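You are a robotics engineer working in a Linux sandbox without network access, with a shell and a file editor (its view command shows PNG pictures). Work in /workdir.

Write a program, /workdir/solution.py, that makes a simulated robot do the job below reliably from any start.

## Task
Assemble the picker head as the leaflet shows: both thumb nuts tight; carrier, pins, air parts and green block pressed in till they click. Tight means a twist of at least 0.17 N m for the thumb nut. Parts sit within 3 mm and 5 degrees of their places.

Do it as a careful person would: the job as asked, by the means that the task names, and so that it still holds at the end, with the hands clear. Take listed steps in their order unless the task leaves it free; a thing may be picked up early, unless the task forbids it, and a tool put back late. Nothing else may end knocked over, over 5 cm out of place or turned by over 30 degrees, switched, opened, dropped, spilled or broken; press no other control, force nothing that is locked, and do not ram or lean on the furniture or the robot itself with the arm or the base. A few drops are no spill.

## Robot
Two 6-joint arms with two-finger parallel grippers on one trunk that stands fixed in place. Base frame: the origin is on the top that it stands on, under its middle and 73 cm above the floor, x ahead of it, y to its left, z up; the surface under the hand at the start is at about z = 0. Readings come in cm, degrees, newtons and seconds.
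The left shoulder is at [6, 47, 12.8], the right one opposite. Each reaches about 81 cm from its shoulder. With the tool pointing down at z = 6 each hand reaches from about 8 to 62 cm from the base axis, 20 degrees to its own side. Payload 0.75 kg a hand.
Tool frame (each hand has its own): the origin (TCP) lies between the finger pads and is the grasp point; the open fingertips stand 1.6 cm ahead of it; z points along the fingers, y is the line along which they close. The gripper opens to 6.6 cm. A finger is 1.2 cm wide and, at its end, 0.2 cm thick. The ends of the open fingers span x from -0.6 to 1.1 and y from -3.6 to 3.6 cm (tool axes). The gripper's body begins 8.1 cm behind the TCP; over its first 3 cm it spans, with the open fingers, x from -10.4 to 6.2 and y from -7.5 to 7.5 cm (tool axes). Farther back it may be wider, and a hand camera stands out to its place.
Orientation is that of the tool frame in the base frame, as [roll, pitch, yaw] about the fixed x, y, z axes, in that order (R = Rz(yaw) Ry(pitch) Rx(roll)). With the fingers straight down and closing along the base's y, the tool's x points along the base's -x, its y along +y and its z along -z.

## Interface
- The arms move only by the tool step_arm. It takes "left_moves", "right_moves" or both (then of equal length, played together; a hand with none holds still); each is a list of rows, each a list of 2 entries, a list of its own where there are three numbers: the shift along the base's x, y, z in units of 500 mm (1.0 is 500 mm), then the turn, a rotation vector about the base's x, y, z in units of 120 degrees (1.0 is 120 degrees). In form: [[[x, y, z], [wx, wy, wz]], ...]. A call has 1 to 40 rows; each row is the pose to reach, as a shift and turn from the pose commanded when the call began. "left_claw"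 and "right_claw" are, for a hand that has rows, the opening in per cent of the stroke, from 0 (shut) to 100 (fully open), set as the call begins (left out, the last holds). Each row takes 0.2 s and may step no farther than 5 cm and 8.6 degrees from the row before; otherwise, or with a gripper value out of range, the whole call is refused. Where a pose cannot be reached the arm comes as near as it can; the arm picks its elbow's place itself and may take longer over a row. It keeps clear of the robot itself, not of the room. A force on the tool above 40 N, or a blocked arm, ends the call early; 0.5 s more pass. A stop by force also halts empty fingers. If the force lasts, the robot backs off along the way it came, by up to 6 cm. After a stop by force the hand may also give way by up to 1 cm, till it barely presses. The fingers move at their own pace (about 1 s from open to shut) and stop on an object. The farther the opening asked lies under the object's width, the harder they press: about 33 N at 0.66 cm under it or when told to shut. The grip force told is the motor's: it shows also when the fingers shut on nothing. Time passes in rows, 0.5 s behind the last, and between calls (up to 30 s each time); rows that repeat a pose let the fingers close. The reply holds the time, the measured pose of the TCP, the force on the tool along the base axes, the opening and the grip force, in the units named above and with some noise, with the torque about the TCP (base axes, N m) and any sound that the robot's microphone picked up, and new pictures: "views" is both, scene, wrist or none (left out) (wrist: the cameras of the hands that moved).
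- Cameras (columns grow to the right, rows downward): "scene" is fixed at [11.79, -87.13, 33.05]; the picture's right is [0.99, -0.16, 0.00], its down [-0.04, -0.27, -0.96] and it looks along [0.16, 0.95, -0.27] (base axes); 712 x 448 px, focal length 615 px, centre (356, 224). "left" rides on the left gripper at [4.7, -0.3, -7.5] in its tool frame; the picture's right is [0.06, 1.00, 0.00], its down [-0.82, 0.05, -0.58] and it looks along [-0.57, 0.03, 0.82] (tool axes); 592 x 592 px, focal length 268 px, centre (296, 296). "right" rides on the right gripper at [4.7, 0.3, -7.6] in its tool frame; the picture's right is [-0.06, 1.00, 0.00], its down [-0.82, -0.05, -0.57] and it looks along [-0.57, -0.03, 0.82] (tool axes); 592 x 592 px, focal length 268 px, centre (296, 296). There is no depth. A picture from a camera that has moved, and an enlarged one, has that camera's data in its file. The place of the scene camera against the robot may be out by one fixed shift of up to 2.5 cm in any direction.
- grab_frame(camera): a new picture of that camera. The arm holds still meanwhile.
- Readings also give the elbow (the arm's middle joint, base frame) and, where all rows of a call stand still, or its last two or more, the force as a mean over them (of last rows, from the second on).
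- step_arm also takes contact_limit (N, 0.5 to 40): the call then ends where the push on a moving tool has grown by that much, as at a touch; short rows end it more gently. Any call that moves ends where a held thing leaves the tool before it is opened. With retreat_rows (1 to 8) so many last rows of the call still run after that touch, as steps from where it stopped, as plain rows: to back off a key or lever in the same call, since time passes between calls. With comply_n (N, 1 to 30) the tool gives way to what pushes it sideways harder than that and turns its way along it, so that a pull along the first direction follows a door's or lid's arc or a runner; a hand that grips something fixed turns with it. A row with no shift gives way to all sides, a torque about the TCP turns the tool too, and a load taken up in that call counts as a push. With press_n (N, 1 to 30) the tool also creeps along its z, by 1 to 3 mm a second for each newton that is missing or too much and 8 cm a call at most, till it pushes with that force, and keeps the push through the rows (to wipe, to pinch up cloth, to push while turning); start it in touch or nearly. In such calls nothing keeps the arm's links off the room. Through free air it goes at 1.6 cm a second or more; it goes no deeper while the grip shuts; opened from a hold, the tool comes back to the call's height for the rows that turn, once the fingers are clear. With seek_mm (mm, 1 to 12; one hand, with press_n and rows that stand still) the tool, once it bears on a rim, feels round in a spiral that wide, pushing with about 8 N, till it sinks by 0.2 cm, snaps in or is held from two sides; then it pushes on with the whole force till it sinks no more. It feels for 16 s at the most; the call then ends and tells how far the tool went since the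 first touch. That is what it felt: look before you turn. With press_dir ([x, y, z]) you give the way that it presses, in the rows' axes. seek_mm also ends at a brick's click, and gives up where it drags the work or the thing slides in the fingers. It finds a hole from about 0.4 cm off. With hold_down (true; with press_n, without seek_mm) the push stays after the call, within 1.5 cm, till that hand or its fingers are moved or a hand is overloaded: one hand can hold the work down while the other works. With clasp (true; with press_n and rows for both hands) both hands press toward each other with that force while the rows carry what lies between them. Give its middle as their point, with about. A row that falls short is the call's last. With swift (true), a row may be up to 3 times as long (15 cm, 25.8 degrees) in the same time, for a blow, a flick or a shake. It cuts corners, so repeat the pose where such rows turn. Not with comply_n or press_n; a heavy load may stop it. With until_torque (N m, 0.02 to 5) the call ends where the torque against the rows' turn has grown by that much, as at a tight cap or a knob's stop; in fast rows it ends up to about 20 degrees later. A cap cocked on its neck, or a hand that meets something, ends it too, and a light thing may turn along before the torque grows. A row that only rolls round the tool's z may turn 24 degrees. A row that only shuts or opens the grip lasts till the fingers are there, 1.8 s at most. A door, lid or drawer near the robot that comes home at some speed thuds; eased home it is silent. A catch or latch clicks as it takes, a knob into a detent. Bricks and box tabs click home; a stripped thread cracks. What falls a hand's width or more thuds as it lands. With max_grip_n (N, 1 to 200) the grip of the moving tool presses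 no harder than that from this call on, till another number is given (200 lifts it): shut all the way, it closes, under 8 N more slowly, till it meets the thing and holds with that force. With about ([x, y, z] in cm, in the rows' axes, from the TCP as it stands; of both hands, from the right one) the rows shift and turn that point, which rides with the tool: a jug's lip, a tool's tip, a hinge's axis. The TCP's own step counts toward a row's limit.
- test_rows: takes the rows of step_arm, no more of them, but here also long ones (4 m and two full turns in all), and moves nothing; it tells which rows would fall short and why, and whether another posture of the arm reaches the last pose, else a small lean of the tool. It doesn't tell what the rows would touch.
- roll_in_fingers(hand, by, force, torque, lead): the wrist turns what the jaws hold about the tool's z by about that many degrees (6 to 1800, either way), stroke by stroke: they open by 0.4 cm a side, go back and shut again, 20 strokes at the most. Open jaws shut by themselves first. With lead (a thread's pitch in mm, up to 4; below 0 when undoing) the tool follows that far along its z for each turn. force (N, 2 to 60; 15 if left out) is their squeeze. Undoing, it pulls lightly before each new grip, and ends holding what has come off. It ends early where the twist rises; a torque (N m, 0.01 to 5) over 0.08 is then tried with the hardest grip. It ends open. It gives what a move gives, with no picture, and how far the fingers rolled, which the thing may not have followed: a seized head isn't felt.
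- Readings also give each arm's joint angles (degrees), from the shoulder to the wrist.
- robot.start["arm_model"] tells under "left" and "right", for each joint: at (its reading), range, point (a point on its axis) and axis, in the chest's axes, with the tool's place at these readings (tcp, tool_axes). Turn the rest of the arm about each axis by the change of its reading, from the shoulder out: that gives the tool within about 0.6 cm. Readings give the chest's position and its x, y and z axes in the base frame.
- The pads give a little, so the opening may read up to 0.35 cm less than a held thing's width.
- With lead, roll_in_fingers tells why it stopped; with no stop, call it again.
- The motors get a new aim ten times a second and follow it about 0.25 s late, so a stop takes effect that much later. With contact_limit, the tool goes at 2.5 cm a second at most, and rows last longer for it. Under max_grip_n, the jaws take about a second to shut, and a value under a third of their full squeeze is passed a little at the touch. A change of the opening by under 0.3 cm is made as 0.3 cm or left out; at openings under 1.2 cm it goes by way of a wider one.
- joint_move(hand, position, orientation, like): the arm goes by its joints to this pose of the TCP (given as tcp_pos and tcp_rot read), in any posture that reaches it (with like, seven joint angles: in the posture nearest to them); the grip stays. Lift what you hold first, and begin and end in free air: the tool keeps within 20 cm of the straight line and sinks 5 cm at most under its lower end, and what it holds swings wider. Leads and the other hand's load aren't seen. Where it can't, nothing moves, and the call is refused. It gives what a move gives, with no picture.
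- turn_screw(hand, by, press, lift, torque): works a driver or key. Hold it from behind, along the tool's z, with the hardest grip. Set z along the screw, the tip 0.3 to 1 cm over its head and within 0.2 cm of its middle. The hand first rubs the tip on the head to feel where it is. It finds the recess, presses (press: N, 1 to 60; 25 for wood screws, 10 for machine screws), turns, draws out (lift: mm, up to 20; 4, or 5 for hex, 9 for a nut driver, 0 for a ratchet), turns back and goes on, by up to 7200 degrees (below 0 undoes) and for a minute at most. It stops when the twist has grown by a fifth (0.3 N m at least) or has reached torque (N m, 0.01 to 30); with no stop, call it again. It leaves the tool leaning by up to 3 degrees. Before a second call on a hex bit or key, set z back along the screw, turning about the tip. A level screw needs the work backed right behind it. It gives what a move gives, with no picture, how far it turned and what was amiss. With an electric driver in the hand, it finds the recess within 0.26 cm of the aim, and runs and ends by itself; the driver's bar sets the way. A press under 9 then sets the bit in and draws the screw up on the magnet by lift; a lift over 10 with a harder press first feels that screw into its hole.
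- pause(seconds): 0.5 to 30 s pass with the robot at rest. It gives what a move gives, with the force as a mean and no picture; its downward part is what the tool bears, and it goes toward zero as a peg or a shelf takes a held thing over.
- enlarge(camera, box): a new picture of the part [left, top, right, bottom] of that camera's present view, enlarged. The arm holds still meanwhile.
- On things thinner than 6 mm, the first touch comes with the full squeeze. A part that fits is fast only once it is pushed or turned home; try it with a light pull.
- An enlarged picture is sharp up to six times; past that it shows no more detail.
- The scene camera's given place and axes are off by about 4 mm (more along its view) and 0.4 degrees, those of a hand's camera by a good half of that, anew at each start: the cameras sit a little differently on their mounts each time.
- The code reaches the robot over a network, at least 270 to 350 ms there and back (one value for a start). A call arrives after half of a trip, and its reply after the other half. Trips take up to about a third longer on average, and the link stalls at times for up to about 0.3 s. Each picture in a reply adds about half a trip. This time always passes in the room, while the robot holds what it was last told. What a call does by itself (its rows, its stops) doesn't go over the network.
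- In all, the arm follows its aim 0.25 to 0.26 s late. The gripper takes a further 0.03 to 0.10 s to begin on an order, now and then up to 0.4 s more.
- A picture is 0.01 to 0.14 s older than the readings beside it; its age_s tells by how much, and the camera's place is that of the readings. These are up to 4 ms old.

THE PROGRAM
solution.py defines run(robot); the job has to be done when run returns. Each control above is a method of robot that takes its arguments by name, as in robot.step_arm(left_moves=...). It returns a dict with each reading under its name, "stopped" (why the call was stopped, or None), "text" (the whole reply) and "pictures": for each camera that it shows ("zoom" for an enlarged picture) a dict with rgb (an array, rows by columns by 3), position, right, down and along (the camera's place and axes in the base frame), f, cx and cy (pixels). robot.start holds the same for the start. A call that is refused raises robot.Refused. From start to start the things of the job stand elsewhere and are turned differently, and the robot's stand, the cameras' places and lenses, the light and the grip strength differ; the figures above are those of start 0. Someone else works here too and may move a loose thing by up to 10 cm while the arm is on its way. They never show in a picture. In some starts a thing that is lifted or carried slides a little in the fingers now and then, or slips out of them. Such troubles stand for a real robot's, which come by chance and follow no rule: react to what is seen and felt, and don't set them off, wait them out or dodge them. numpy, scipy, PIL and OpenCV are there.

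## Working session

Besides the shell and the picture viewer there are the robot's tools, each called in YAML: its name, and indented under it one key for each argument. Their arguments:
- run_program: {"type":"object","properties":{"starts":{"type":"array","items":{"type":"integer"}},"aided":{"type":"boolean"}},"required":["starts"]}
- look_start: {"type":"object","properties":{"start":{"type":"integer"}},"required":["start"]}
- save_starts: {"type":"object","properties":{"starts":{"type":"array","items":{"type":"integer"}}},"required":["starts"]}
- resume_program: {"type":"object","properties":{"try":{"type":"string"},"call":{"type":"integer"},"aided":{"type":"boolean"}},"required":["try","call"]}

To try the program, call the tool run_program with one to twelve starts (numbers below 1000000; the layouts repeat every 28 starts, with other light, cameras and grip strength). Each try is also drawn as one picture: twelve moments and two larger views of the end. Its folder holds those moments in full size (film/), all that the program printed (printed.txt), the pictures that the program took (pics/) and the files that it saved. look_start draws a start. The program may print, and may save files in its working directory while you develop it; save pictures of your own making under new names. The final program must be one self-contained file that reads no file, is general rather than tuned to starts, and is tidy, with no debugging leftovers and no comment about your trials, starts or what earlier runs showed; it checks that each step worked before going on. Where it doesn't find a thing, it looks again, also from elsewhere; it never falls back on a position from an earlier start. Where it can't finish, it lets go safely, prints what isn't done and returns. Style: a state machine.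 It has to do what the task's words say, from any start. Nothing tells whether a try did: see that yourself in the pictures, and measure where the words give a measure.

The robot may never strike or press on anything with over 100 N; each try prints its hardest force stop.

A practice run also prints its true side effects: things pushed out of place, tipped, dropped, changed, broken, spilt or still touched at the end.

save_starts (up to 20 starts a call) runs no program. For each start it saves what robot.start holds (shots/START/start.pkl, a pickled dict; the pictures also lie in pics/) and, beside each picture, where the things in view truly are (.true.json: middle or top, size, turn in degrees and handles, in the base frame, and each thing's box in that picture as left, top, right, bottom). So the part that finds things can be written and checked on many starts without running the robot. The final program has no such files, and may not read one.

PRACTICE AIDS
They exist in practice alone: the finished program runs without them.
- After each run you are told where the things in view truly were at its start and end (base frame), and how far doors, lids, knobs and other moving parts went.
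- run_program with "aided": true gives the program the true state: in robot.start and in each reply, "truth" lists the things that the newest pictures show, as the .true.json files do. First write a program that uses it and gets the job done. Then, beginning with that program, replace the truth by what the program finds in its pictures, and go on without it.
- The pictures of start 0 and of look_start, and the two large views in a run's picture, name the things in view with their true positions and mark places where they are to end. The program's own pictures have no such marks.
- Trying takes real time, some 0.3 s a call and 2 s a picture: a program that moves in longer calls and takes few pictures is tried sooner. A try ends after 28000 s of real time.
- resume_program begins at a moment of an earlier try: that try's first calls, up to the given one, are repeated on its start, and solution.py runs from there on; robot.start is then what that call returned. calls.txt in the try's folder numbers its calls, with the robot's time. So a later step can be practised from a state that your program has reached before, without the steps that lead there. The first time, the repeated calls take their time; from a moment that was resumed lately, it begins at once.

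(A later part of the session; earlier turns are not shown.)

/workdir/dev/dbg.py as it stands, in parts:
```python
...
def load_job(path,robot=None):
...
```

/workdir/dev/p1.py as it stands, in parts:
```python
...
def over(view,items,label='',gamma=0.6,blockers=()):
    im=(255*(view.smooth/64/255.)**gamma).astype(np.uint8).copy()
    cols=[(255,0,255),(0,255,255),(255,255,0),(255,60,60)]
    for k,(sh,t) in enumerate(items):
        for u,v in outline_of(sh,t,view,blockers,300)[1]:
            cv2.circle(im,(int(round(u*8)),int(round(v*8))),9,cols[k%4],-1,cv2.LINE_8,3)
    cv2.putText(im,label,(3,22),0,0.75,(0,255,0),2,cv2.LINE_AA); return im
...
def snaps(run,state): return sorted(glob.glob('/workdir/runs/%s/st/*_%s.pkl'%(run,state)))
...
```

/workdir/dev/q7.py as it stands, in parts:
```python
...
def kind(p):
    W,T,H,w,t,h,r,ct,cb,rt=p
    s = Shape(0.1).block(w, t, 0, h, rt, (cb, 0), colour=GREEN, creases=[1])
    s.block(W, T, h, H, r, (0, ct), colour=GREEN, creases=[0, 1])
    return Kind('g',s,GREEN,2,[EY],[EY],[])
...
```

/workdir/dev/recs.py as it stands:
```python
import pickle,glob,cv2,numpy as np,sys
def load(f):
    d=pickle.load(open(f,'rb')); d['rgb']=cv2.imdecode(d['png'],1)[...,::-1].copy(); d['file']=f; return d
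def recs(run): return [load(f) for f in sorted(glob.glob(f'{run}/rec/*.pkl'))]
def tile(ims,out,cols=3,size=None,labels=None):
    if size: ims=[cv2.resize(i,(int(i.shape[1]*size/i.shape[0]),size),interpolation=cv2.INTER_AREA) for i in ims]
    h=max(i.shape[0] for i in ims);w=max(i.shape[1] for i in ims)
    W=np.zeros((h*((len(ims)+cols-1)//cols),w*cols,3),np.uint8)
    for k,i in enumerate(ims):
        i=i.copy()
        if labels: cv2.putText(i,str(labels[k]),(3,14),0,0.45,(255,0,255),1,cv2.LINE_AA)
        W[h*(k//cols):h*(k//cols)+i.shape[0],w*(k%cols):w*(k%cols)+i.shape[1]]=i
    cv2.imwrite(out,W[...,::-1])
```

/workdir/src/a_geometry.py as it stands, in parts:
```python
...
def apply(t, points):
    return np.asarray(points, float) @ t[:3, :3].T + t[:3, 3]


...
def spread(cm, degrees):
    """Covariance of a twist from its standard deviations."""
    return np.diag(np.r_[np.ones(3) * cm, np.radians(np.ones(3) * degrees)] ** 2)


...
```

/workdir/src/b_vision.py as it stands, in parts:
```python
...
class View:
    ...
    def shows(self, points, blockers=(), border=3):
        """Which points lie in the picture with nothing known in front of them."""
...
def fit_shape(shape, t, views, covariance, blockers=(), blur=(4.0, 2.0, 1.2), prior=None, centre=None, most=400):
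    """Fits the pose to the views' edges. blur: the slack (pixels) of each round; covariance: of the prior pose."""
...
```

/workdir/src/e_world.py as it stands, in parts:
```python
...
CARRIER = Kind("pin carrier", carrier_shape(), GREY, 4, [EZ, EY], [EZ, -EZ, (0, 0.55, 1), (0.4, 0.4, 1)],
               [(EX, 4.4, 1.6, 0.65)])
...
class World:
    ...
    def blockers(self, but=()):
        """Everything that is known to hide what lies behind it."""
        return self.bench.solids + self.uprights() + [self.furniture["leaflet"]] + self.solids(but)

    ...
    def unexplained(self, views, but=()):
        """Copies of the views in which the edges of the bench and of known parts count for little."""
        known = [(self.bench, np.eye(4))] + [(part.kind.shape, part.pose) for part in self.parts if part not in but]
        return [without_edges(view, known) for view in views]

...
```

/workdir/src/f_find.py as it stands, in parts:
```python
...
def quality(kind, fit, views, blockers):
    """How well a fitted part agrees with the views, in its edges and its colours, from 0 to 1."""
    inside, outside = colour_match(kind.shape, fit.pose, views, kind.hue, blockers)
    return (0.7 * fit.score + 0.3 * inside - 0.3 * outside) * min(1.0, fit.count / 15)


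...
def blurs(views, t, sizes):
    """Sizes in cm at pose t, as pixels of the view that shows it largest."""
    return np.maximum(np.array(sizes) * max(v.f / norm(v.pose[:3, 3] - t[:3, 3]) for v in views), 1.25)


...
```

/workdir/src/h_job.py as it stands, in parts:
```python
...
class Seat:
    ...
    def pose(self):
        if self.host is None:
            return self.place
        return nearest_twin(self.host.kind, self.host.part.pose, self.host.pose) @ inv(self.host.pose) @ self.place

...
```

```bash
cd /workdir; wc -l src/*.py; sed -n 1,420p src/h_job.py
```

```text
   282 src/a_geometry.py
   292 src/b_vision.py
   189 src/c_models.py
   321 src/d_arm.py
   250 src/e_world.py
   324 src/f_find.py
   341 src/g_plan.py
   649 src/h_job.py
  2648 total

# ----------------------------------------------------------------------------
# The job, as a state machine.
# ----------------------------------------------------------------------------

PITCH, NUT_OPENING = 0.1, 3.4
PATIENCE = 12
SURVEY = [np.array([x, y, 1.0]) for row, y in enumerate((22, 4, -13, -29))
          for x in (9, -3, -15, -26)[::1 if row % 2 else -1]]


def nudge(attempt):
    """A small level shift of the aim: none for the first two attempts, then a new direction for each."""
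    return 0.16 * turn(EZ, 115 * (attempt - 2)) @ EY * (attempt > 1)


class Seat:
    """Where a part belongs: its foot's place on the bench, or on the part in another seat, its host.

    entry: how far over its seat the part first meets a hole or stud; drop: how far over it the part is let go;
    tilt: a lean of the tool (degrees) that makes mounting it awkward; fastening: None, "click" or "screw".
    """

    def __init__(self, kind, x, y, foot, entry, drop=0.0, tilt=45, fastening=None, host=None):
        self.kind, self.place, self.host = kind, pose((x, y, foot + kind.height / 2)), host
        self.entry, self.drop, self.tilt, self.fastening = entry, drop, tilt, fastening
        self.part = None

    @property
    def pose(self):
        if self.host is None:
            return self.place
        return nearest_twin(self.host.kind, self.host.part.pose, self.host.pose) @ inv(self.host.pose) @ self.place

    def mouth(self):
        return self.pose[:3, 3] + EZ * (self.entry - self.kind.height / 2)

    def miss(self, t):
        """How far a part at pose t is from this seat, as a twist."""
        return twist_between(nearest_twin(self.kind, self.pose, t), t)

    def takes(self, t, slack):
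        """Whether a part at pose t is in this seat, with the tolerances scaled by slack."""
        miss = self.miss(t)
        return norm(miss[:3]) < 0.3 * slack and math.degrees(norm(miss[3:])) < 5 * slack

    def has_entered(self, t):
        miss = self.miss(t)
        return norm(miss[:2]) < 0.4 and miss[2] < self.entry and math.degrees(norm(miss[3:])) < 10


def leaflet_seats():
    """The seats, in the leaflet's order."""
    seats = [Seat(SILENCER, PORT[0], -PORT[1], FLANGE_TOP - 0.92, 0.92, fastening="click"),
             Seat(FITTING, *PORT, FLANGE_TOP - 0.92, 0.92, fastening="click"),
             Seat(TERMINAL, POCKET[0], -POCKET[1], FLANGE_TOP - 0.95, 0.95, fastening="click"),
             Seat(READER, *POCKET, FLANGE_TOP - 1.2, 1.2),
             Seat(INSULATOR, 0, 0, FLANGE_TOP, 7.5, 0.5, 25),
             Seat(CYLINDER, 0, 0, 3.4, 6.7, 0, 25),
             Seat(SPRING, 0, 0, 4.2, 3.8, 2.85),
             Seat(PISTON, 0, 0, 6.4, 1.6),
             Seat(END_PLATE, 0, 0, 8.0, 3.8, 0.4, 25)]
    seats += [Seat(NUT, 0, side * STUD_Y, 8.8, 1.3, 0.6, 12, "screw") for side in (-1, 1)]
    seats.append(Seat(CARRIER, 0, 0, 10.95, 0.85, 0, 25, "click"))
    return seats + [Seat(PIN, x * PIN_SPACING, y * PIN_SPACING, 12.38, 0.88, 0, 40, "click", seats[-1])
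                    for x, y in ((1, 1), (-1, 1), (1, -1), (-1, -1))]


class Job:
    """Each state is a method that returns the next state. A state that cannot go on raises Trouble."""

    def __init__(self, robot):
        self.world, self.seats = World(robot), leaflet_seats()
        self.arm = self.in_hand = self.taken_at = None
        self.take_up(None)

    def take_up(self, seat):
        """Starts afresh on a seat."""
        self.seat, self.part, self.leg, self.fast = seat, None, None, False
        self.banned, self.failures, self.set_downs, self.looks, self.blocks, self.tamps = [], 0, 0, 0, 0, 0

    def run(self, state):
        while state:
            try:
                state = state()
            except Exception as trouble:
                if state in (self.approach, self.grasp):
                    self.banned.append((self.leg.arm.hand, self.leg.pick))
                elif state in (self.carry, self.set_down, self.align, self.insert, self.press):
                    self.banned.append((self.leg.arm.hand, self.leg.place))
                state = self.failed(trouble, self.recover if self.seat else state)

    def failed(self, reason, then):
        """Counts a failure. Gives the state that tries again, for as long as that is worth while."""
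        print(f"{self.seat.kind.name if self.seat else 'bench'}: {reason}")
        self.failures += 1
        if self.failures <= PATIENCE:
            return then
        return self.give_up if self.failures <= PATIENCE + 3 else self.report

    # Moves and looks that the states share

    def travel(self, arm, target):
        """Takes an arm to a pose by a clear path, after parking the other one."""
        if self.arm not in (None, arm):
            self.park(self.arm)
        self.arm = arm
        goal = arm.posture(target)
        held = self.part if self.in_hand is not None else None
        path = None if goal is None else clear_path(self.world, arm, goal, held, self.in_hand)
        if path is None:
            raise Trouble("no clear path")
        unhindered(arm.follow(path))

    def park(self, arm):
        self.travel(arm, arm.stand @ pose((26, 47 * arm.side, 22), tool_down(0)))
        self.arm = None

    def go_and_see(self, point, distance, arms=None, avoid=(), slant=15):
        """Takes a camera to where it sees a point. Tells whether there is such a place."""
        options = viewpoints(self.world, arms or self.world.free_arms(), point, distance, avoid, slant)
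        for arm, tool in itertools.islice(options, 8):
            if clear_path(self.world, arm, arm.posture(tool)):
                self.travel(arm, tool)
                return True
        return False

    def scan(self, points):
        """Whole views of the bench round these points."""
        return [self.world.look(self.arm, point)[0] for point in points if self.go_and_see(point, 24)]

    def recognised(self, part):
        """Corrects a part's pose by a close look from where the hand is. Tells whether the part is there."""
        world, guess, leniency = self.world, part.pose, 0.02 * min(self.failures, 4)
        new = world.look(self.arm, guess[:3, 3], 2 * part.kind.radius + 4)[-1:]
        if part.racked:
            return agreement(world, part, new) > RACKED - leniency
        for views in [part.views[-1:] + new] * bool(part.views) + [new]:
            part.put(recognise(world, part.kind, views, guess, 1.5, [part]))
            if agreement(world, part, new) > THERE - leniency:
                part.views = views
                return True
        part.put(guess)
        return False

    def examined(self, part, slant=25):
        """Looks at a part from a new side. Tells whether it is there."""
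        point = part.pose[:3, 3]
        avoid = [unit(point - view.pose[:3, 3]) for view in part.views[-1:]]
        return self.go_and_see(point, 17, avoid=avoid, slant=slant) and self.recognised(part)

    def candidates(self):
        """The parts that may go into the present seat."""
        if self.part:
            return [self.part]
        return [part for part in self.world.parts if part.kind is self.seat.kind and not part.mounted]

    # Getting to know the bench

    def start(self):
        """Finds the bench."""
        left, right = self.world.arms
        self.park(left)
        for yaws in ((-6, 0, 6), range(0, 360, 6)):
            for x, y, yaw in ((28, -8, 20), (26, -14, 45), (24, -5, 0), (32, -10, 30)):
                self.travel(right, pose((x, y, 26), tool_down(yaw)))
                if self.world.find_bench(right, yaws):
                    return self.calibrate
        self.failures += PATIENCE // 2
        raise Trouble("the flange is not to be seen")

    def calibrate(self):
        """Shows each camera its own fingers and the bench."""
        for arm in self.world.arms[::-1]:
            point = np.array([-6, 8 * arm.side, 1])
            for distance, opening in ((24, 2.0), (20, STROKE)):
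                if not self.go_and_see(point, distance, [arm], [arm.camera()[:3, :3] @ SIGHT]):
                    raise Trouble("a hand does not reach it")
                arm.grip(opening)
                self.world.calibrate_mount(arm)
                self.world.look(arm, point)
        return self.survey

    def survey(self):
        """Looks all over the bench for the leaflet and the parts."""
        world, views = self.world, self.scan(SURVEY)
        world.find_leaflet(views)
        world.parts = []
        world.parts += racked_pins(world, views)
        doubtful = find_parts(world, [seat.kind for seat in self.seats if seat.kind is not PIN], views)
        for part in sorted(doubtful, key=lambda part: part.pose[1, 3]):
            if not any(self.examined(part, slant) for slant in (25, 45)):
                world.parts.remove(part)
        return self.choose

    def choose(self):
        """Takes up the next seat that is empty."""
        self.take_up(next((seat for seat in self.seats if seat.part is None), None))
        if self.seat is None:
            return self.finish
        return self.steady if self.candidates() else self.search

    def search(self):
        """Looks for a part round where it was last seen, then all over the bench, then among those of its colour."""
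        world, views = self.world, []
        last = self.part.pose[:3, 3] * (1, 1, 0) if self.part else np.zeros(3)
        known = world.parts = [part for part in world.parts if part is not self.part]
        points = sorted(SURVEY, key=lambda point: norm(point - last))
        for batch in ([last + EZ * (world.floor(last[None])[0] + 1)], points[:4], points[4:], []):
            views += self.scan(batch)
            if not batch:
                world.parts = [part for part in known if part.mounted or part.kind.hue != self.seat.kind.hue]
            part = self.pick_out(views)
            world.parts = known
            if part:
                world.parts = [other for other in known if other.mounted or not other.overlaps(part)] + [part]
                self.part, self.looks = part, 0
                return self.steady
            self.free_helper()
        self.failures += PATIENCE // 3
        raise Trouble("it is not to be found")

    def pick_out(self, views):
        """An unknown part for the present seat that the views show and a close look bears out, or None."""
        world, kind = self.world, self.seat.kind
        found = [(1.0, pin) for pin in racked_pins(world, views)] if kind is PIN else []
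        found += Sightings(world, kind, views, bench_tiles(world, views)).best(4)
        alike = {seat.kind for seat in self.seats if seat.kind.hue == kind.hue and not seat.part} - {kind}
        return next((part for score, part in found if score > THERE - 0.08 and self.examined(part)
                     and (part.racked or not is_mistaken(world, part, alike))), None)

    # Steadying the carrier, which would tip on its rod under the push on a pin

    def steady(self):
        """For a pin, has the hand that is farther from it hold the carrier."""
        if self.seat.host:
            place = self.candidates()[0].pose[:3, 3]
            self.hold_level(max(self.world.arms, key=lambda arm: norm(arm.base()[:3, 3] - place)), self.seat.host)
        return self.plan

    def hold_level(self, arm, seat):
        """Takes hold of the carrier and turns it level and square."""
        world, part = self.world, seat.part
        if world.helper is not arm:
            self.free_helper()
            self.travel(arm, steadying_grip(world, arm, part) @ pose(-BACK_OFF * EZ))
            arm.grip(6.2)
            refit(world, part, world.look(arm, part.pose[:3, 3], 8))
            tool = steadying_grip(world, arm, part)
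            arm.settle(tool @ pose(-2.5 * EZ), 0.2, 0.2)
            arm.settle(tool, 0.12, 0.15)
            arm.grip(0, 3)
            world.helper, self.arm = arm, None
            if abs(arm.opening - 4.3) > 0.5:
                self.free_helper()
                raise Trouble("the fingers missed the carrier")
        world.helper_solids = []
        for _ in range(4):
            refit(world, part, world.look(arm, part.pose[:3, 3], 8))
            miss = seat.miss(part.pose) * (1, 1, 0, 1, 1, 1)
            if norm(miss[:3]) < 0.15 and math.degrees(norm(miss[3:])) < 1.5:
                break
            before = arm.tool()
            arm.slide(twisted(before, -miss, part.pose[:3, 3]))
            part.put(arm.tool() @ inv(before) @ part.pose)
        world.helper_solids = hand_solids(arm.tool(), arm.opening)

    def free_helper(self):
        """Lets go of the carrier, if a hand holds it, and sees how it stands then."""
        world, arm, part = self.world, self.world.helper, self.seats[-1].host.part
        if arm:
            if self.arm:
                self.park(self.arm)
            world.helper, world.helper_solids, self.arm = None, [], arm
            arm.relax()
            arm.grip(6.0, 2)
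            arm.slide(arm.tool() @ pose(-BACK_OFF * EZ))
            refit(world, part, world.look(arm, part.pose[:3, 3], 8))

    # Taking a part to its seat

    def plan(self):
        """Chooses the part, the arm and the grip. They stand once a look from that grip's side has borne them out."""
        holder = self.arm if self.in_hand is not None else None
        legs = [Planner(self.world, part, self.seat, 2.0 + self.set_downs, self.banned, holder).first_leg()
                for part in self.candidates()]
        leg = min(filter(None, legs), key=lambda leg: leg.cost, default=None)
        if holder and (leg is None or leg.cost > 12 + self.set_downs or self.failures > 3 * (self.set_downs + 1)):
            return self.lay_aside
        if leg is None:
            raise Trouble("no grip takes it to its seat")
        self.leg, self.part = leg, leg.part
        if holder:
            return self.carry
        if self.looks and self.arm is self.leg.arm:
            change = twist_between(self.arm.tool(), lifted(self.leg.pick, HOVER))
            if (norm(change[:3]) < 2.5 and norm(change[3:]) < 0.35) or self.looks > 3:
                return self.grasp
        return self.approach

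    def approach(self):
        """Hovers over the part and looks at it closely."""
        self.travel(self.leg.arm, lifted(self.leg.pick, HOVER))
        self.looks += 1
        return self.plan if self.recognised(self.part) else self.failed("it is not where it was", self.search)

    def grasp(self):
        leg, arm, part = self.leg, self.arm, self.part
        if self.looks > 3:
            self.travel(arm, lifted(leg.pick, HOVER))
        arm.grip(leg.opening)
        arm.settle(lifted(leg.pick, 2.0), 0.15, 0.5)
        arm.settle(lifted(leg.pick, 0.7), 0.15, 0.3, 2)
        arm.settle(leg.pick, 0.15, 0.12, 3)
        arm.grip(0, 3)
        part.views, self.looks, arm.clicked = [], 0, False
        if not self.grips_part():
            raise Trouble("the fingers missed it")
        self.taken_at, self.in_hand = arm.tool(), squeezed(part.kind, inv(arm.tool()) @ part.pose)
        arm.weight, part.racked = part.kind.weight, False
        self.lift_clear()
        return self.carry

    def grips_part(self):
        return abs(self.arm.opening - self.leg.width + 0.1) < 0.4

    def miss(self):
        """How far the held part is from its seat, as a twist."""
        return self.seat.miss(self.arm.tool() @ self.in_hand)

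    def lift_clear(self):
        """Lifts the held part off the bench, or out of its seat."""
        miss, held = self.miss(), self.arm.tool() @ self.in_hand
        height = self.seat.entry + 1.5 - miss[2] if norm(miss[:2]) < 1.5 else 6.5 - held[2, 3]
        if height > 0.3:
            self.arm.rise(height)

    def tool_for(self, end, height=0.0):
        """The tool's pose that holds the part this far over a pose."""
        return lifted(nearest_twin(self.part.kind, end, self.leg.place @ self.in_hand), height) @ inv(self.in_hand)

    def look_at_held(self, point):
        """Sees how the part sits in the fingers, and where the hand is against a point."""
        world, arm, part = self.world, self.arm, self.part
        part.put(arm.tool() @ self.in_hand)
        views = world.look(arm, (point + part.pose[:3, 3]) / 2, 2 * part.kind.radius + 4)
        if not self.grips_part():
            raise Trouble("it has slipped out")
        _, self.in_hand = fit_held(arm, part.kind, self.in_hand, views[-1:], world.solids([part]))
        part.put(arm.tool() @ self.in_hand)
        if self.seat.host and norm(point - self.seat.mouth()) < 3:
            refit(world, self.seat.host.part, views, spread((0.1, 0.1, 0.03), (0.3, 0.3, 0.5)))

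    def carry(self):
        arm, seat = self.arm, self.seat
        if not self.leg.final:
            self.travel(arm, lifted(self.leg.place, 3))
            return self.set_down
        over = self.tool_for(seat.pose, seat.entry + 1.2)
        stage = raised(arm, over, over[2, 3] + 1.6)
        self.travel(arm, arm.tool(stage[0]) if stage else over)
        self.look_at_held(seat.mouth())
        return self.align

    def set_down(self):
        """Lays the part on a free spot, to take it by another grip."""
        kind, leg = self.part.kind, self.leg
        self.look_at_held(leg.end[:3, 3])
        planned = leg.place @ self.in_hand
        up = max((sign * up for up in kind.rests for sign in ((1,) if abs(up[2]) > 0.9 else (1, -1))),
                 key=lambda v: planned[2, :3] @ v)
        if kind.flips and planned[2, 2] < -0.5:
            up = -EZ
        elif not kind.fold and abs(leg.end[2, 2]) < 0.5:
            up = unit(planned[2, :3] * (1, 1, 0))
        end = pose(leg.end[:3, 3], swing(planned[:3, :3] @ up, EZ) @ planned[:3, :3])
        self.lay_down(self.world.lowered(kind, end) @ inv(self.in_hand))
        return self.steady if self.set_downs < 6 else self.failed("it is laid down too often", self.steady)

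    def lay_aside(self):
        self.put_away()
        return self.failed("it had to be laid aside", self.search)

    def put_away(self):
        """Lays the part on a free spot just as it hangs in the fingers, or else back where it was taken."""
        world, arm, part = self.world, self.arm, self.part
        axes, spots = (arm.tool() @ self.in_hand)[:3, :3], free_spots(world, part)
        ends = [pose(spot, turn(EZ, yaw) @ axes) for yaw in (0, 30, -30, 60, -60, 90, -90) for spot in spots]
        for end in ends + [self.taken_at @ self.in_hand]:
            tool = world.lowered(part.kind, end) @ inv(self.in_hand)
            tool = lifted(tool, max(-world.hand_room(tool, arm.opening, [part]), 0))
            if strain(arm.postures([tool, lifted(tool, 3)])).sum() < 8 and tool[2, 3] < 9:
                self.travel(arm, lifted(tool, 3))
                return self.lay_down(tool)
        raise Trouble("there is no place to lay it")

    def lay_down(self, tool):
        self.arm.settle(lifted(tool, 0.8), 0.3, 0.3, 2)
        self.arm.settle(lifted(tool, -0.05), 0.3, 0.1, 2)
        self.set_downs += 1
        self.let_go()

    def let_go(self):
        arm, part = self.arm, self.part
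        if self.in_hand is not None:
            part.put(arm.tool() @ self.in_hand)
        self.in_hand, arm.weight, self.looks = None, 0.0, 0
        arm.relax(5 * arm.clicked)
        arm.grip(min(arm.opening + 0.8, STROKE), 2)
        if self.world.hand_room(arm.tool(), arm.opening) < 2:
            arm.rise(HOVER)

    # Mounting it

    def align(self):
        """Holds the part just over its seat, till another look no longer changes the aim."""
        seat = self.seat
        for _ in range(3):
            before = self.tool_for(seat.pose)
            if self.world.hand_room(lifted(before, seat.drop), self.arm.opening, [self.part]) < -0.6:
```

```bash
cd /workdir; sed -n 420,650p src/h_job.py; grep -n "def free_spots" -A22 src/g_plan.py; grep -n "def admits" -B1 -A16 src/e_world.py;  grep -n "def settle" -A26 src/d_arm.py
```

```text
            if self.world.hand_room(lifted(before, seat.drop), self.arm.opening, [self.part]) < -0.6:
                raise Trouble("the hand has no room at the seat")
            self.arm.settle(lifted(before, seat.entry + 0.8), 0.2, 0.3, 2)
            self.look_at_held(seat.mouth())
            change = twist_between(before, self.tool_for(seat.pose))
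            if norm(change[:3]) < 0.15 and norm(change[3:]) < 0.03:
                break
        return self.insert

    def insert(self):
        """Brings the part into its hole or onto its studs, each time a little differently, and lowers it."""
        seat, arm = self.seat, self.arm
        home, self.blocks = shifted(self.tool_for(seat.pose), nudge(self.blocks)), self.blocks + 1
        arm.settle(lifted(home, seat.entry + 0.35), 0.08, 0.2, 5)
        arm.slide(lifted(home, seat.entry - 0.5), 0.4, free=False)
        if seat.fastening == "click":
            return self.press
        for height in np.arange(seat.entry - 0.6, seat.drop + 0.5, -1.7):
            self.lower_to(height)
            if seat.entry > 3 and height > seat.entry - 3:
                self.look_at_held(seat.mouth())
                if math.degrees(norm(self.miss()[3:])) > 8:
                    raise Trouble("it has caught on a stud")
        self.lower_to(seat.drop - 0.1, 0.22 if seat.kind is END_PLATE else 0.5)
        return self.screw if seat.fastening == "screw" else self.release

    def lower_to(self, height, slack=0.5):
        """Lowers the held part to this height over its seat. Where it sticks it is eased back and brought on again."""
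        arm = self.arm
        for attempt in range(1, 6):
            target = shifted(self.tool_for(self.seat.pose, height), 0.7 * nudge(attempt))
            if attempt > 1:
                arm.slide(lifted(target, self.miss()[2] + 0.3 - height), 0.6, free=False)
            arm.slide(target, 0.6, free=False)
            if self.miss()[2] > height + 0.8 * slack:
                unhindered(arm.push(apply(arm.tool(), self.in_hand[:3, 3]), 5, target))
            if self.miss()[2] < height + slack:
                return
        raise Trouble("it does not go in")

    def push_home(self, lowest, over, rim=np.inf):
        """Pushes harder and harder, till the part clicks or the tool has sunk to the height lowest.

        Above the height rim the part has not entered its hole, and is pushed only lightly.
        """
        arm = self.arm
        for force in range(4, 44, 4):
            height = arm.tool()[2, 3]
            if arm.clicked or height < lowest or arm.force[2] > (13 if height > rim else 32):
                break
            if arm.push(self.seat.pose[:3, 3], force, over)["stopped"]:
                break
        arm.relax(5)

    def press(self):
        seat, home = self.seat, self.tool_for(self.seat.pose)
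        if seat.kind in (CARRIER, PIN):
            self.push_home(home[2, 3] - 0.4, home, home[2, 3] + seat.entry - 0.15)
        else:
            self.push_home(home[2, 3] - 0.4, None)
        if not self.arm.clicked:
            self.look_at_held(seat.mouth())
            if self.miss()[2] > seat.entry - 0.2 or seat.kind is PIN:
                raise Trouble("it does not click")
        return self.release

    def tamp(self):
        """Presses the part home with the tips of the shut fingers."""
        top = apply(self.part.pose, EZ * self.part.kind.height / 2)
        arm, tool = upright_pose(self.world, self.part, top, 0.0, 0.5)
        self.travel(arm, lifted(tool, 2))
        arm.grip(0)
        self.world.look(arm, self.part.pose[:3, 3], 8)
        arm.settle(lifted(tool, 0.35), 0.08, 0.2, 5)
        arm.clicked, self.tamps = False, self.tamps + 1
        arm.slide(lifted(tool, -0.05), 0.3, free=False)
        self.push_home(tool[2, 3] - self.seat.entry - 0.3, tool)
        arm.rise(HOVER)
        self.fast = arm.clicked
        return self.verify

    def screw(self):
        """Runs the nut down stroke by stroke, till its twist rises."""
        arm, seat = self.leg.arm, self.seat
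        stroke, height = screw_stroke(arm, seat.pose), seat.drop
        if self.in_hand is None:
            self.travel(arm, lifted(stroke[0], 3))
            arm.grip(NUT_OPENING)
            self.world.look(arm, seat.mouth(), 6)
            arm.settle(lifted(stroke[0], 2), 0.15, 0.3)
        self.in_hand = None
        self.part.put(seat.pose)
        for _ in range(int(9 * 360 / (6 * len(stroke)))):
            self.regrip_nut(lifted(stroke, height))
            sunk = height - PITCH * np.arange(len(stroke)) * 6 / 360
            reply = arm.follow(arm.postures(lifted(stroke, sunk))[1:], free=False, until_torque=0.12)
            height = max(sunk[-1], 0.1)
            if (reply["stopped"] or arm.twist() > 0.17) and self.tighten(lifted(stroke, 0.1)):
                self.fast = True
                return self.release
        self.failures += 2
        raise Trouble("it does not get tight")

    def regrip_nut(self, stroke):
        """Opens, turns back to the start of the stroke and shuts on the nut."""
        arm = self.arm
        arm.grip(NUT_OPENING)
        path = arm.postures(stroke)
        arm.follow(path[np.abs(path - arm.q).max(1).argmin()::-1])
        arm.settle(stroke[0], 0.13, 0.25, 3)
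        arm.grip(0)
        if not self.grips_part():
            raise Trouble("it has come off its stud")

    def tighten(self, stroke):
        """Turns the nut on in small steps. Tells whether its twist has come well over what is asked."""
        arm, twists = self.arm, [0, 0]
        self.regrip_nut(stroke)
        for step in range(1, 15):
            q = arm.posture(blend(stroke[0], stroke[10], step / 15))
            arm.play([arm.aim_for(q, np.r_[np.zeros(5), 1])] * 2)
            twists.append(arm.twist())
            if np.mean(twists[-2:]) > 0.3 or (step > 3 and max(twists) < 0.15) or arm.opening < 2.1:
                break
        return np.mean(sorted(twists)[-2:]) > 0.28

    def release(self):
        self.let_go()
        self.fast |= self.arm.clicked and self.seat.fastening == "click"
        return self.verify

    def verify(self):
        """Looks whether the part is in its seat, from a second side if the first look leaves doubt."""
        world, part, seat, views = self.world, self.part, self.seat, []
        if part.kind is SPRING:
            return self.verify_spring
        top = apply(seat.pose, EZ * part.kind.height / 2)
        for _ in range(2):
            views += world.look(self.arm, seat.pose[:3, 3], 2 * part.kind.radius + 3)[-1:]
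            score, t = fit_seated(world, part, seat, views)
            placed = score > SEATED and seat.takes(t, 1 + 0.1 * self.failures)
            if (placed and (self.fast or not seat.fastening)) or (self.fast and seat.fastening == "click"):
                return self.accept(t if placed and part.kind is CARRIER else seat.pose)
            if len(views) > 1 or not self.go_and_see(top, 15, avoid=[unit(top - views[0].pose[:3, 3])], slant=35):
                break
        if score < SEATED:
            return self.failed("it is not in its seat", self.search)
        part.put(t)
        part.views, self.fast = views, False
        if seat.fastening == "screw" and seat.has_entered(t):
            return self.failed("it is not down", self.screw)
        if seat.fastening == "click" and seat.has_entered(t) and part.kind is not PIN and self.tamps < 2:
            return self.tamp
        self.tamps = 0
        return self.failed("it sits badly", self.steady)

    def verify_spring(self):
        """Looks from several sides whether the spring's red shows in the bore, and nowhere beside it."""
        mouth, sights, inside, outside = self.seat.mouth(), [], 0.0, 0.0
        while len(sights) < 2 + (inside < 0.05):
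            if sights and not self.go_and_see(mouth, 15, avoid=sights, slant=30):
                break
            view = self.world.look(self.arm, mouth, 8)[-1]
            sights.append(unit(mouth - view.pose[:3, 3]))
            inside = max(inside, redness(view, mouth, np.arange(0.2, BORE, 0.1)))
            outside = max(outside, redness(view, mouth, np.arange(0.2, 1.1, 0.1) + BORE))
        if inside > 0.05 and outside < 0.02:
            return self.accept(self.seat.pose)
        return self.failed("it is not down in the bore", self.pull_out if inside > 0.25 else self.search)

    def pull_out(self):
        """Takes a spring that is cocked in the bore's mouth and lays it aside."""
        self.part.put(lifted(self.seat.pose, self.seat.drop))
        arm, tool = upright_pose(self.world, self.part, self.seat.mouth() + 0.3 * EZ, 4.8, 0.1)
        self.leg = Leg(self.part, arm, tool, 4.8, 2.5, tool, self.part.pose, False, 0.0)
        self.travel(arm, lifted(tool, HOVER))
        self.grasp()
        return self.lay_aside

    def accept(self, t):
        """Notes that the part is mounted, at pose t."""
        self.part.put(nearest_twin(self.part.kind, t, self.part.pose))
        self.seat.part = self.part
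        self.world.mount(self.part)
        return self.choose

    # When things go wrong, and the end

    def recover(self):
        """Gets clear of whatever went wrong and takes the step up again from what is seen then."""
        if self.in_hand is not None and self.grips_part():
            self.arm.relax()
            self.lift_clear()
            self.look_at_held(apply(self.arm.tool(), FINGERTIP + 3 * EZ))
            return self.plan
        if self.arm:
            self.let_go()
        if self.arm and self.part and norm(self.seat.miss(self.part.pose)[:2]) < 3:
            return self.verify
        return self.search

    def give_up(self):
        """Lays down what the hand holds."""
        if self.in_hand is not None and self.grips_part():
            self.put_away()
        elif self.arm:
            self.let_go()
        return self.finish

    def finish(self):
        """Leaves the carrier level and square, and the hands clear."""
        seat, arm = self.seats[-1].host, self.world.helper
        for _ in range(3 if arm else 0):
            self.hold_level(arm, seat)
            self.free_helper()
            if seat.takes(seat.part.pose, 0.6):
                break
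        if self.arm:
            self.park(self.arm)
        return self.report

    def report(self):
        undone = [seat.kind.name for seat in self.seats
                  if not (seat.part and (seat.host or seat.takes(seat.part.pose, 1)))]
        print("Not mounted: " + ", ".join(undone) if undone else "The picker head is assembled.")


def run(robot):
    job = Job(robot)
    job.run(job.start)
185:def free_spots(world, part):
186-    """Level places where a part can be laid down, the roomiest first."""
187-    ring = np.vstack([np.c_[circle(r, 12), np.full(12, 1.2)] for r in np.arange(0.5, part.kind.radius + 1, 0.7)])
188-    spots, chosen = [], []
189-    for x, y in itertools.product((-13.0, -10.0, -21.0, -25.0), np.arange(-27.0, 28, 3)):
190-        floors = world.floor(ring[:len(ring) // 2] + (x, y, 0))
191-        spot = np.array([x, y, floors[0]])
192-        if np.ptp(floors) < 0.1 and world.room(ring + spot, 0, [part], 6) > 1.1:
193-            near = min([norm((s.centre - spot)[:2]) - s.radius for s in world.solids([part])] + [8])
194-            spots.append((near + 2 * (floors[0] > 0), spot))
195-    for _, spot in sorted(spots, key=lambda s: -s[0]):
196-        if len(chosen) < 8 and all(norm(spot - other) > 6.5 for other in chosen):
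197-            chosen.append(spot)
198-    return chosen
199-
200-
201-def rolled(kind, t, direction):
202-    """The pose of a round part, rolled so that its x comes as near as it can to a direction."""
203-    y = cross(t[:3, 2], direction)
204-    if kind.fold or norm(y) < 0.1:
205-        return t
206-    return pose(t[:3, 3], np.array([cross(unit(y), t[:3, 2]), unit(y), t[:3, 2]]).T)
207-
112-
113:    def admits(self, part):
114-        """Whether a part can be where it seems to be, rather than inside the robot or on the leaflet's pictures."""
115-        return (all(solid.gap(part.pose[:3, 3]) > 0.5 * part.kind.radius for solid in self.uprights())
116-                and self.furniture["leaflet"].gap(apply(part.pose, part.kind.points)).min() > -0.7)
117-
118-    def unexplained(self, views, but=()):
119-        """Copies of the views in which the edges of the bench and of known parts count for little."""
120-        known = [(self.bench, np.eye(4))] + [(part.kind.shape, part.pose) for part in self.parts if part not in but]
121-        return [without_edges(view, known) for view in views]
122-
123-    def floor(self, points):
124-        """The height of the bench under each point."""
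125-        over = (np.abs(points[:, None, :2] - self.levels[:, :2]) < self.levels[:, 2:4] / 2).all(-1)
126-        return self.levels[over.argmax(1), 4]
127-
128-    def mount(self, part):
129-        """Notes that a part is in its seat. A broad one becomes a level that others may come to lie on."""
286:    def settle(self, target, level=0.1, upright=0.2, tries=4):
287-        """Comes to a pose in free air, within these distances. Where the joints stick, it aims a little past it."""
288-        past, before = np.zeros(3), np.inf
289-        for _ in range(tries):
290-            miss = twist_between(self.tool(), target)
291-            if norm(miss[:2]) < level and abs(miss[2]) < upright and norm(miss[3:]) < 0.02:
292-                return
293-            stuck = norm(miss[:3] - before) < 0.5 * norm(miss[:3])
294-            past, before = np.clip(past + 0.6 * miss[:3], -0.25, 0.25) * stuck, miss[:3]
295-            self.slide(shifted(target, past))
296-
297-    def rise(self, height):
298-        """Goes straight up, as far as the arm reaches."""
299-        for share in (1, 0.7, 0.4, 0.2):
300-            if self.line(lifted(self.tool(), share * height)):
301-                return self.slide(lifted(self.tool(), share * height), 1.2)
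302-
303-    def grip(self, opening, rows=1, **options):
304-        return self.send([self.aim] * rows, **{self.hand + "_claw": float(np.clip(100 * opening / STROKE, 0, 100))},
305-                         **options)
306-
307-    # Pictures
308-
309-    def view(self, picture):
310-        into_camera = inv(self.mount())
311-        return View(picture, self.camera(), [s.moved(into_camera) for s in finger_solids(self.opening)])
312-
```

```bash
cd /workdir; sed -n 1,250p src/e_world.py
```

```text
# ----------------------------------------------------------------------------
# What the robot knows of its bench, and how it looks at it.
# ----------------------------------------------------------------------------

class Kind:
    """A kind of part.

    fold: how many turns about its axis are alike (0: all); flips: whether both ends are alike.
    rests: its directions that point up when the robot lays it down; ups: those that may be found pointing up.
    likenesses: poses in its own frame that look much like it at a glance.
    holds: where it is gripped, as closing direction, width, height over its foot and the fingertips' reach past that.
    makeshifts: other holds, which serve only to get it out of a tight spot.
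    """

    def __init__(self, name, shape, hue, fold, rests, ups, holds, makeshifts=(), flips=False, likenesses=(), weight=0):
        self.name, self.shape, self.hue, self.fold, self.flips = name, shape.centred(), hue, fold, flips
        self.likenesses, self.weight = [np.eye(4), *likenesses], weight
        self.rests, self.ups = [unit(up) for up in rests], [unit(up) for up in ups]
        self.holds, self.makeshifts = holds, makeshifts
        self.corners = np.vstack([s.corners for s in shape.solids])
        self.height, self.radius = np.ptp(self.corners[:, 2]), np.linalg.norm(self.corners, axis=1).max()
        edges = shape.edges[:, :3]
        self.points = edges[np.unique(np.rint(edges / 0.4), axis=0, return_index=True)[1]]

    def rolling(self, t):
        """The covariance of its pose t that comes from its being round."""
        return block_diag(np.zeros((3, 3)), np.outer(t[:3, 2], t[:3, 2]) * (0 if self.fold else 0.1))

    def twins(self):
        """The turns that leave it as it is."""
        turns = [turn(EZ, a) for a in range(0, 360, 360 // (self.fold or 24))]
        return np.array([pose(r=r @ flip) for r in turns for flip in (np.eye(3), turn(EX, 180))[:1 + self.flips]])

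    def yaws(self, up, step):
        """The headings that differ when it lies with this direction up."""
        if abs(up[2]) > 0.9:
            return np.arange(0, 360 / self.fold, step) if self.fold else [0]
        return np.arange(0, 180 if self.flips else 360, step)


HEX_ROLLS = [pose(r=turn(EZ, degrees)) for degrees in (20, 40)]
QUARTER_TURNS = [pose(r=turn(EY, degrees)) for degrees in (90, 180, 270)]
PLATE_HOLDS = [(EX, 5.2, 0.4, 0.6), (EX, 5.2, 0.4, 0.3)]
AIR_PART_FOOT = [(EX, 1.47, 1.2, 0.35), (EX, 0.79, 0.35, 0.35)]
FITTING = Kind("air fitting", fitting_shape(), BLUE, 0, [EY], [EY, EZ, -EZ], [(EX, 1.4, 2.55, 0.35)],
               [(EZ, 3.48, 1.74, 0.35), (EX, 1.45, 3.3, 0.35), *AIR_PART_FOOT], likenesses=HEX_ROLLS)
SILENCER = Kind("air silencer", silencer_shape(), WARM, 0, [EY], [EY, EZ], [(EX, 1.3, 2.5, 0.35)],
                [(EZ, 3.58, 1.79, 0.35), (EX, 1.3, 3.2, 0.35), *AIR_PART_FOOT], likenesses=HEX_ROLLS)
TERMINAL = Kind("green block", terminal_shape(), GREEN, 2, [EY, EX], [EY, EX, EZ, -EZ],
                [(EX, 3.0, 2.05, 0.4), (EY, 1.5, 2.05, 0.5)], [(EZ, 3.1, 1.55, 0.4), (EX, 2.6, 0.4, 0.3)],
                likenesses=QUARTER_TURNS)
READER = Kind("code reader", reader_shape(), WARM, 2, [EZ, EY, EX], [EZ, EY, EX, -EZ],
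              [(EX, 3.0, 3.4, 0.7), (EY, 2.4, 3.4, 0.8)],
              [(EZ, 5.2, 2.6, 0.6), (EX, 3.0, 1.4, 0.7), (EY, 2.4, 1.4, 0.8)])
INSULATOR = Kind("insulating plate", stack_shape(0.8, WARM), WARM, 2, [EZ], [EZ], PLATE_HOLDS, flips=True, weight=0.5)
CYLINDER = Kind("cylinder block", stack_shape(4.6, GREY, BORE), GREY, 2, [EZ], [EZ], [(EX, 5.2, 3.0, 1.1)], weight=4.0)
SPRING = Kind("spring", spring_shape(), RED, 0, [EZ], [EZ, EY], [(EX, 2.27, 1.7, 0.45)], [(EZ, 2.2, 1.1, 0.6)], True)
PISTON = Kind("piston", piston_shape(), WARM, 0, [EZ], [EZ, (0, 1, -0.15)], [(EX, 1.2, 4.0, 0.4)], weight=0.6)
END_PLATE = Kind("end plate", stack_shape(0.8, DARK, 0.7, 0.7), DARK, 2, [EZ], [EZ], PLATE_HOLDS,
                 flips=True, weight=1.0)
NUT = Kind("thumb nut", nut_shape(), WARM, 0, [EZ, EY], [EZ, EY, -EZ], [(EX, 2.47, 1.05, 0.8)], [(EX, 2.47, 1.0, 0.35)],
           likenesses=[pose(0.5 * EZ, turn(EX, 180))])
CARRIER = Kind("pin carrier", carrier_shape(), GREY, 4, [EZ, EY], [EZ, -EZ, (0, 0.55, 1), (0.4, 0.4, 1)],
               [(EX, 4.4, 1.6, 0.65)])
PIN = Kind("pin", pin_shape(), DARK, 0, [EY], [EY, EZ], [(EX, 1.1, 1.7, 0.45)])


class Part:
    """One part: where it was last seen, the views that showed it there, and whether it is mounted or in the rack."""

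    def __init__(self, kind, t, views=(), racked=False):
        self.kind, self.views, self.racked, self.mounted = kind, list(views), racked, False
        self.put(t)

    def put(self, t):
        self.pose = t
        self.solids = [s.moved(t) for s in self.kind.shape.solids]

    def overlaps(self, other):
        return any(np.mean(np.min([s.gap(apply(a.pose, a.kind.points)) for s in b.solids], 0) < 0.1) > 0.25
                   for a, b in ((self, other), (other, self)))


class World:
    def __init__(self, robot):
        self.arms = [Arm(robot, "left"), Arm(robot, "right")]
        self.flange, self.bench, self.leaflet = flange_shape(), bench_shape(), leaflet_shape()
        self.parts = []
        self.furniture, self.levels = {}, np.array(LEVELS)
        self.helper, self.helper_solids = None, []
        self.checked_in = time.process_time()

    def check_in(self):
        """Calls the robot now and then during long reckoning, so that the link to it does not lapse."""
        if time.process_time() > self.checked_in + 60:
            self.arms[0].call("pause", seconds=0.5)
            self.checked_in = time.process_time()

    def free_arms(self):
        return [arm for arm in self.arms if arm is not self.helper]

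    def solids(self, but=()):
        return self.helper_solids + [s for part in self.parts if part not in but for s in part.solids]

    def uprights(self):
        return [solid for name, solid in self.furniture.items() if name in ("left", "right", "mast")]

    def blockers(self, but=()):
        """Everything that is known to hide what lies behind it."""
        return self.bench.solids + self.uprights() + [self.furniture["leaflet"]] + self.solids(but)

    def admits(self, part):
        """Whether a part can be where it seems to be, rather than inside the robot or on the leaflet's pictures."""
        return (all(solid.gap(part.pose[:3, 3]) > 0.5 * part.kind.radius for solid in self.uprights())
                and self.furniture["leaflet"].gap(apply(part.pose, part.kind.points)).min() > -0.7)

    def unexplained(self, views, but=()):
        """Copies of the views in which the edges of the bench and of known parts count for little."""
        known = [(self.bench, np.eye(4))] + [(part.kind.shape, part.pose) for part in self.parts if part not in but]
        return [without_edges(view, known) for view in views]

    def floor(self, points):
        """The height of the bench under each point."""
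        over = (np.abs(points[:, None, :2] - self.levels[:, :2]) < self.levels[:, 2:4] / 2).all(-1)
        return self.levels[over.argmax(1), 4]

    def mount(self, part):
        """Notes that a part is in its seat. A broad one becomes a level that others may come to lie on."""
        part.mounted = True
        low, high = part.kind.corners.min(0), part.kind.corners.max(0)
        if min(high[:2] - low[:2]) > 4:
            self.levels = np.vstack([(0, 0, *(high - low)[:2], part.pose[2, 3] + high[2]), self.levels])

    def lowered(self, kind, t):
        """The pose t, shifted up or down till the part touches the bench."""
        points = apply(t, kind.points)
        return shifted(t, EZ * (self.floor(points) - points[:, 2]).max())

    def settled(self, kind, t):
        """The pose t, tipped over the bench's steps till the part's middle lies lowest."""
        axes, t = np.c_[circle(1, 8), np.zeros(8)], self.lowered(kind, t)
        for degrees in (8, 8, 8, 8, 4, 4, 4, 2, 2, 1):
            trials = [self.lowered(kind, pose(t[:3, 3], turn(axis, degrees) @ t[:3, :3])) for axis in axes]
            t = min([t] + trials, key=lambda u: u[2, 3] + 0.004 * (u is not t))
        return t

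    def room(self, points, wanted=0.0, but=(), far=2.5):
        """The least gap between the points and anything else, beyond the gap that each point wants."""
        solids = self.bench.solids + list(self.furniture.values()) + self.solids(but)
        wanted = np.broadcast_to(wanted, len(points))
        least = min(far, (points[:, 2] - wanted).min())
        bounds = np.array([s.bounds for s in solids]) + [[-far - 1], [far + 1]]
        for k in np.flatnonzero(((bounds[:, 0] < points.max(0)) & (bounds[:, 1] > points.min(0))).all(1)):
            near = ((points > bounds[k, 0]) & (points < bounds[k, 1])).all(1)
            if near.any():
                least = min(least, (solids[k].gap(points[near]) - wanted[near]).min())
        return least

    def hand_room(self, tool, opening, but=()):
        points, wanted = hand_points(round(opening * 5) / 5)
        return self.room(apply(tool, points), wanted, but)

    # Where the hands and their cameras are

    def find_bench(self, arm, yaws):
        """Looks for the flange, at these headings, in the arm's present view and anchors the bench frame on it."""
        view = arm.shoot()
        middles = np.array([(x, y, 0.0) for x in range(16, 60, 8) for y in range(-24, 25, 8)])
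        matches = [match_on_level(self.flange, pose(p, turn(EZ, yaw)), [view], 4.8, 0.3, grain=0.3)
                   for p in middles[view.shows(middles)] for yaw in yaws]
        fits = [fit_shape(self.bench, t, [view], spread(1.5, 4), blur=(6, 5, 4, 3, 2, 1.5))
                for _, t in sorted(matches, key=lambda m: -m[0])[:6]]
        best = max(fits, key=lambda f: f.score * min(1.0, f.count / 150))
        if best.score < 0.5 or best.count < 100:
            return False
        stand = inv(pose(best.pose[:3, 3] * (1, 1, 0), turn(EZ, heading_of(best.pose))))
        for each in self.arms:
            each.stand = stand
            self.furniture[each.hand] = column(*each.base()[:2, 3], 10, 22)
        self.furniture["mast"] = column(*stand[:2, 3], 5.5, 70)
        self.furniture["leaflet"] = Solid.around([(x, y, z) for x, z in ((11, 0), (26, 27), (35, 0))
                                                  for y in (-38, 38)])
        self.furniture["cloth"] = Solid.box((-16, 1), (-58, -36), (0, 4.5))
        return True

    def find_leaflet(self, views):
        """Replaces the room that is left for the leaflet by its true place."""
        matches = [match_on_level(self.leaflet, pose((15, y, 0), turn(EZ, yaw)), views, 4, 0, self.solids(), 0.25)
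                   for y in (-16, -8, 0, 8, 16) for yaw in range(-8, 9, 2)]
        fits = [fit_shape(self.leaflet, t, views, spread((0.5, 0.5, 0.03), (0.3, 1, 2)), blur=(5, 3, 2, 1.5))
                for _, t in sorted(matches, key=lambda m: -m[0])[:4]]
        best = max(fits, key=lambda f: f.score)
        if best.score > 0.45:
            self.furniture["leaflet"] = self.leaflet.solids[0].moved(best.pose)

    def calibrate_mount(self, arm):
        """Finds how the camera sits on the hand from the edges of the fingers."""
        whole = arm.shoot()
        views = [whole, arm.zoom(whole, apply(arm.tool(), FINGERTIP), arm.opening + 3)]
        sensitivity = np.zeros((6, len(arm.state)))
        sensitivity[:, arm.MOUNT] = about(arm.given_mount[:3, 3], np.eye(3), np.zeros(3))
        for view in views:
            view.pose, view.blinds = arm.mount(), []
        prior = sensitivity @ arm.covariance @ sensitivity.T
        fingers = finger_outline(arm.opening)
        fit = fit_shape(fingers, np.eye(4), views[:1], prior, blur=(8, 6, 4, 3, 2))
        fit = fit_shape(fingers, fit.pose, views, prior, blur=(3, 2, 1.5), prior=np.eye(4))
        if fit.score > 0.4:
            arm.learn(sensitivity, twist_between(np.eye(4), inv(fit.pose)), fit.information)

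    def localise(self, arm, views, centre, hidden=()):
        """Corrects the arm's calibration, and so the poses of views from one place, by the bench in them."""
        whole, blockers = views[0], self.solids() + list(hidden)
        sensitivity = arm.sensitivity(centre)
        prior = sensitivity @ arm.covariance @ sensitivity.T
        per_cm = whole.f / norm(centre - whole.pose[:3, 3])
        doubt = per_cm * math.sqrt(np.trace(prior[:3, :3]) + 50 * np.trace(prior[3:, 3:]))
        starts = [np.eye(4)]
        if doubt > 4:
            starts += self._slid_benches(whole, centre, doubt, blockers)
        blur = [b for b in (8, 6, 4, 3, 2) if b < doubt + 2] + [1.5]
        fits = [fit_shape(self.bench, t, [whole], prior, blockers, blur, np.eye(4), centre, 250) for t in starts]
        fit = max(fits, key=lambda f: f.score)
        blur = (3, 2, 1.4) if len(views) > 1 else (1.2,)
        fit = fit_shape(self.bench, fit.pose, views, prior, blockers, blur, np.eye(4), centre)
        if fit.score > 0.3 and fit.count > 15:
            back = inv(fit.pose)
            arm.learn(sensitivity, np.r_[apply(back, centre) - centre, rotvec(back)], fit.information)
            for view in views:
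                view.pose = arm.camera()

    def _slid_benches(self, view, centre, doubt, blockers):
        """Poses of the bench, rolled and slid across the picture, that match its edges best."""
        eye, found = view.pose[:3, 3], []
        for roll in (-6, -3, 0, 3, 6) if doubt > 10 else (0,):
            t = twisted(np.eye(4), np.r_[0, 0, 0, unit(centre - eye) * math.radians(roll)], eye)
            reach = int(min(1.2 * doubt + 3, 40))
            score, slide = best_slide(slide_scores(self.bench, t, view, reach, 2, 0, blockers, 200), 2, 2 * reach)
            shift = view.pose[:3, :2] @ slide * apply(inv(view.pose), centre)[2] / view.f
            found.append((score, shifted(t, shift)))
        return [t for _, t in sorted(found, key=lambda m: -m[0])[:2]]

    def look(self, arm, point, size=None, hidden=()):
        """A whole view and, with size, an enlarged one round point, both placed by the bench."""
        views = [arm.shoot()]
        if size:
            views.append(arm.zoom(views[0], point, size))
        self.localise(arm, views, point, hidden)
        return views
```

```bash
cd /workdir; cat > /tmp/s1.py <<'EOF'
exec(open('/workdir/dev/p1.py').read())
job=load_job(snaps('051_start93','choose')[0])[0]; w=job.world
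p=[p for p in w.parts if p.kind is CARRIER][0]
print(p.pose[:3,3],len(p.views))
views=w.unexplained(p.views,[p]); bl=w.blockers([p])
f=fit_shape(CARRIER.shape,p.pose,views,spread(0.06,1.5),bl,blurs(views,p.pose,(0.08,0.05,0.04)))
print(f.score,f.count,quality(CARRIER,f,views,bl))
ims=[over(v,[(CARRIER.shape,p.pose)],'',0.6,bl) for v in p.views]
cv2.imwrite('/workdir/pics/a.png',np.hstack(ims)[...,::-1])
for q in w.parts:
    if q.views:
        vs=w.unexplained(q.views,[q]); bl=w.blockers([q])
        f=fit_shape(q.kind.shape,q.pose,vs,spread(0.06,1.5),bl,blurs(vs,q.pose,(0.08,0.05,0.04)))
        print(q.kind.name,len(vs),'%.2f %.0f'%(f.score,f.count),[round(float(v.shows(apply(q.pose,q.kind.points),bl).mean()),2) for v in vs])
EOF
python /tmp/s1.py
```

```text
[-37.73  31.74   2.08] 1
0.7953528806336744 441.8341361091683 0.856747016443572
spring 3 0.88 239 [0.99, 1.0, 1.0]
cylinder block 2 0.76 590 [0.54, 0.78]
green block 3 0.81 709 [0.78, 0.78, 0.78]
piston 3 0.76 769 [0.88, 0.88, 0.87]
end plate 3 0.82 798 [0.87, 1.0, 0.56]
pin carrier 1 0.80 442 [1.0]
thumb nut 3 0.82 367 [0.86, 0.86, 0.86]
insulating plate 3 0.84 766 [0.99, 0.92, 1.0]
code reader 3 0.66 791 [0.67, 0.93, 0.93]
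air fitting 2 0.83 466 [0.87, 0.87]
thumb nut 2 0.72 515 [1.0, 1.0]
```

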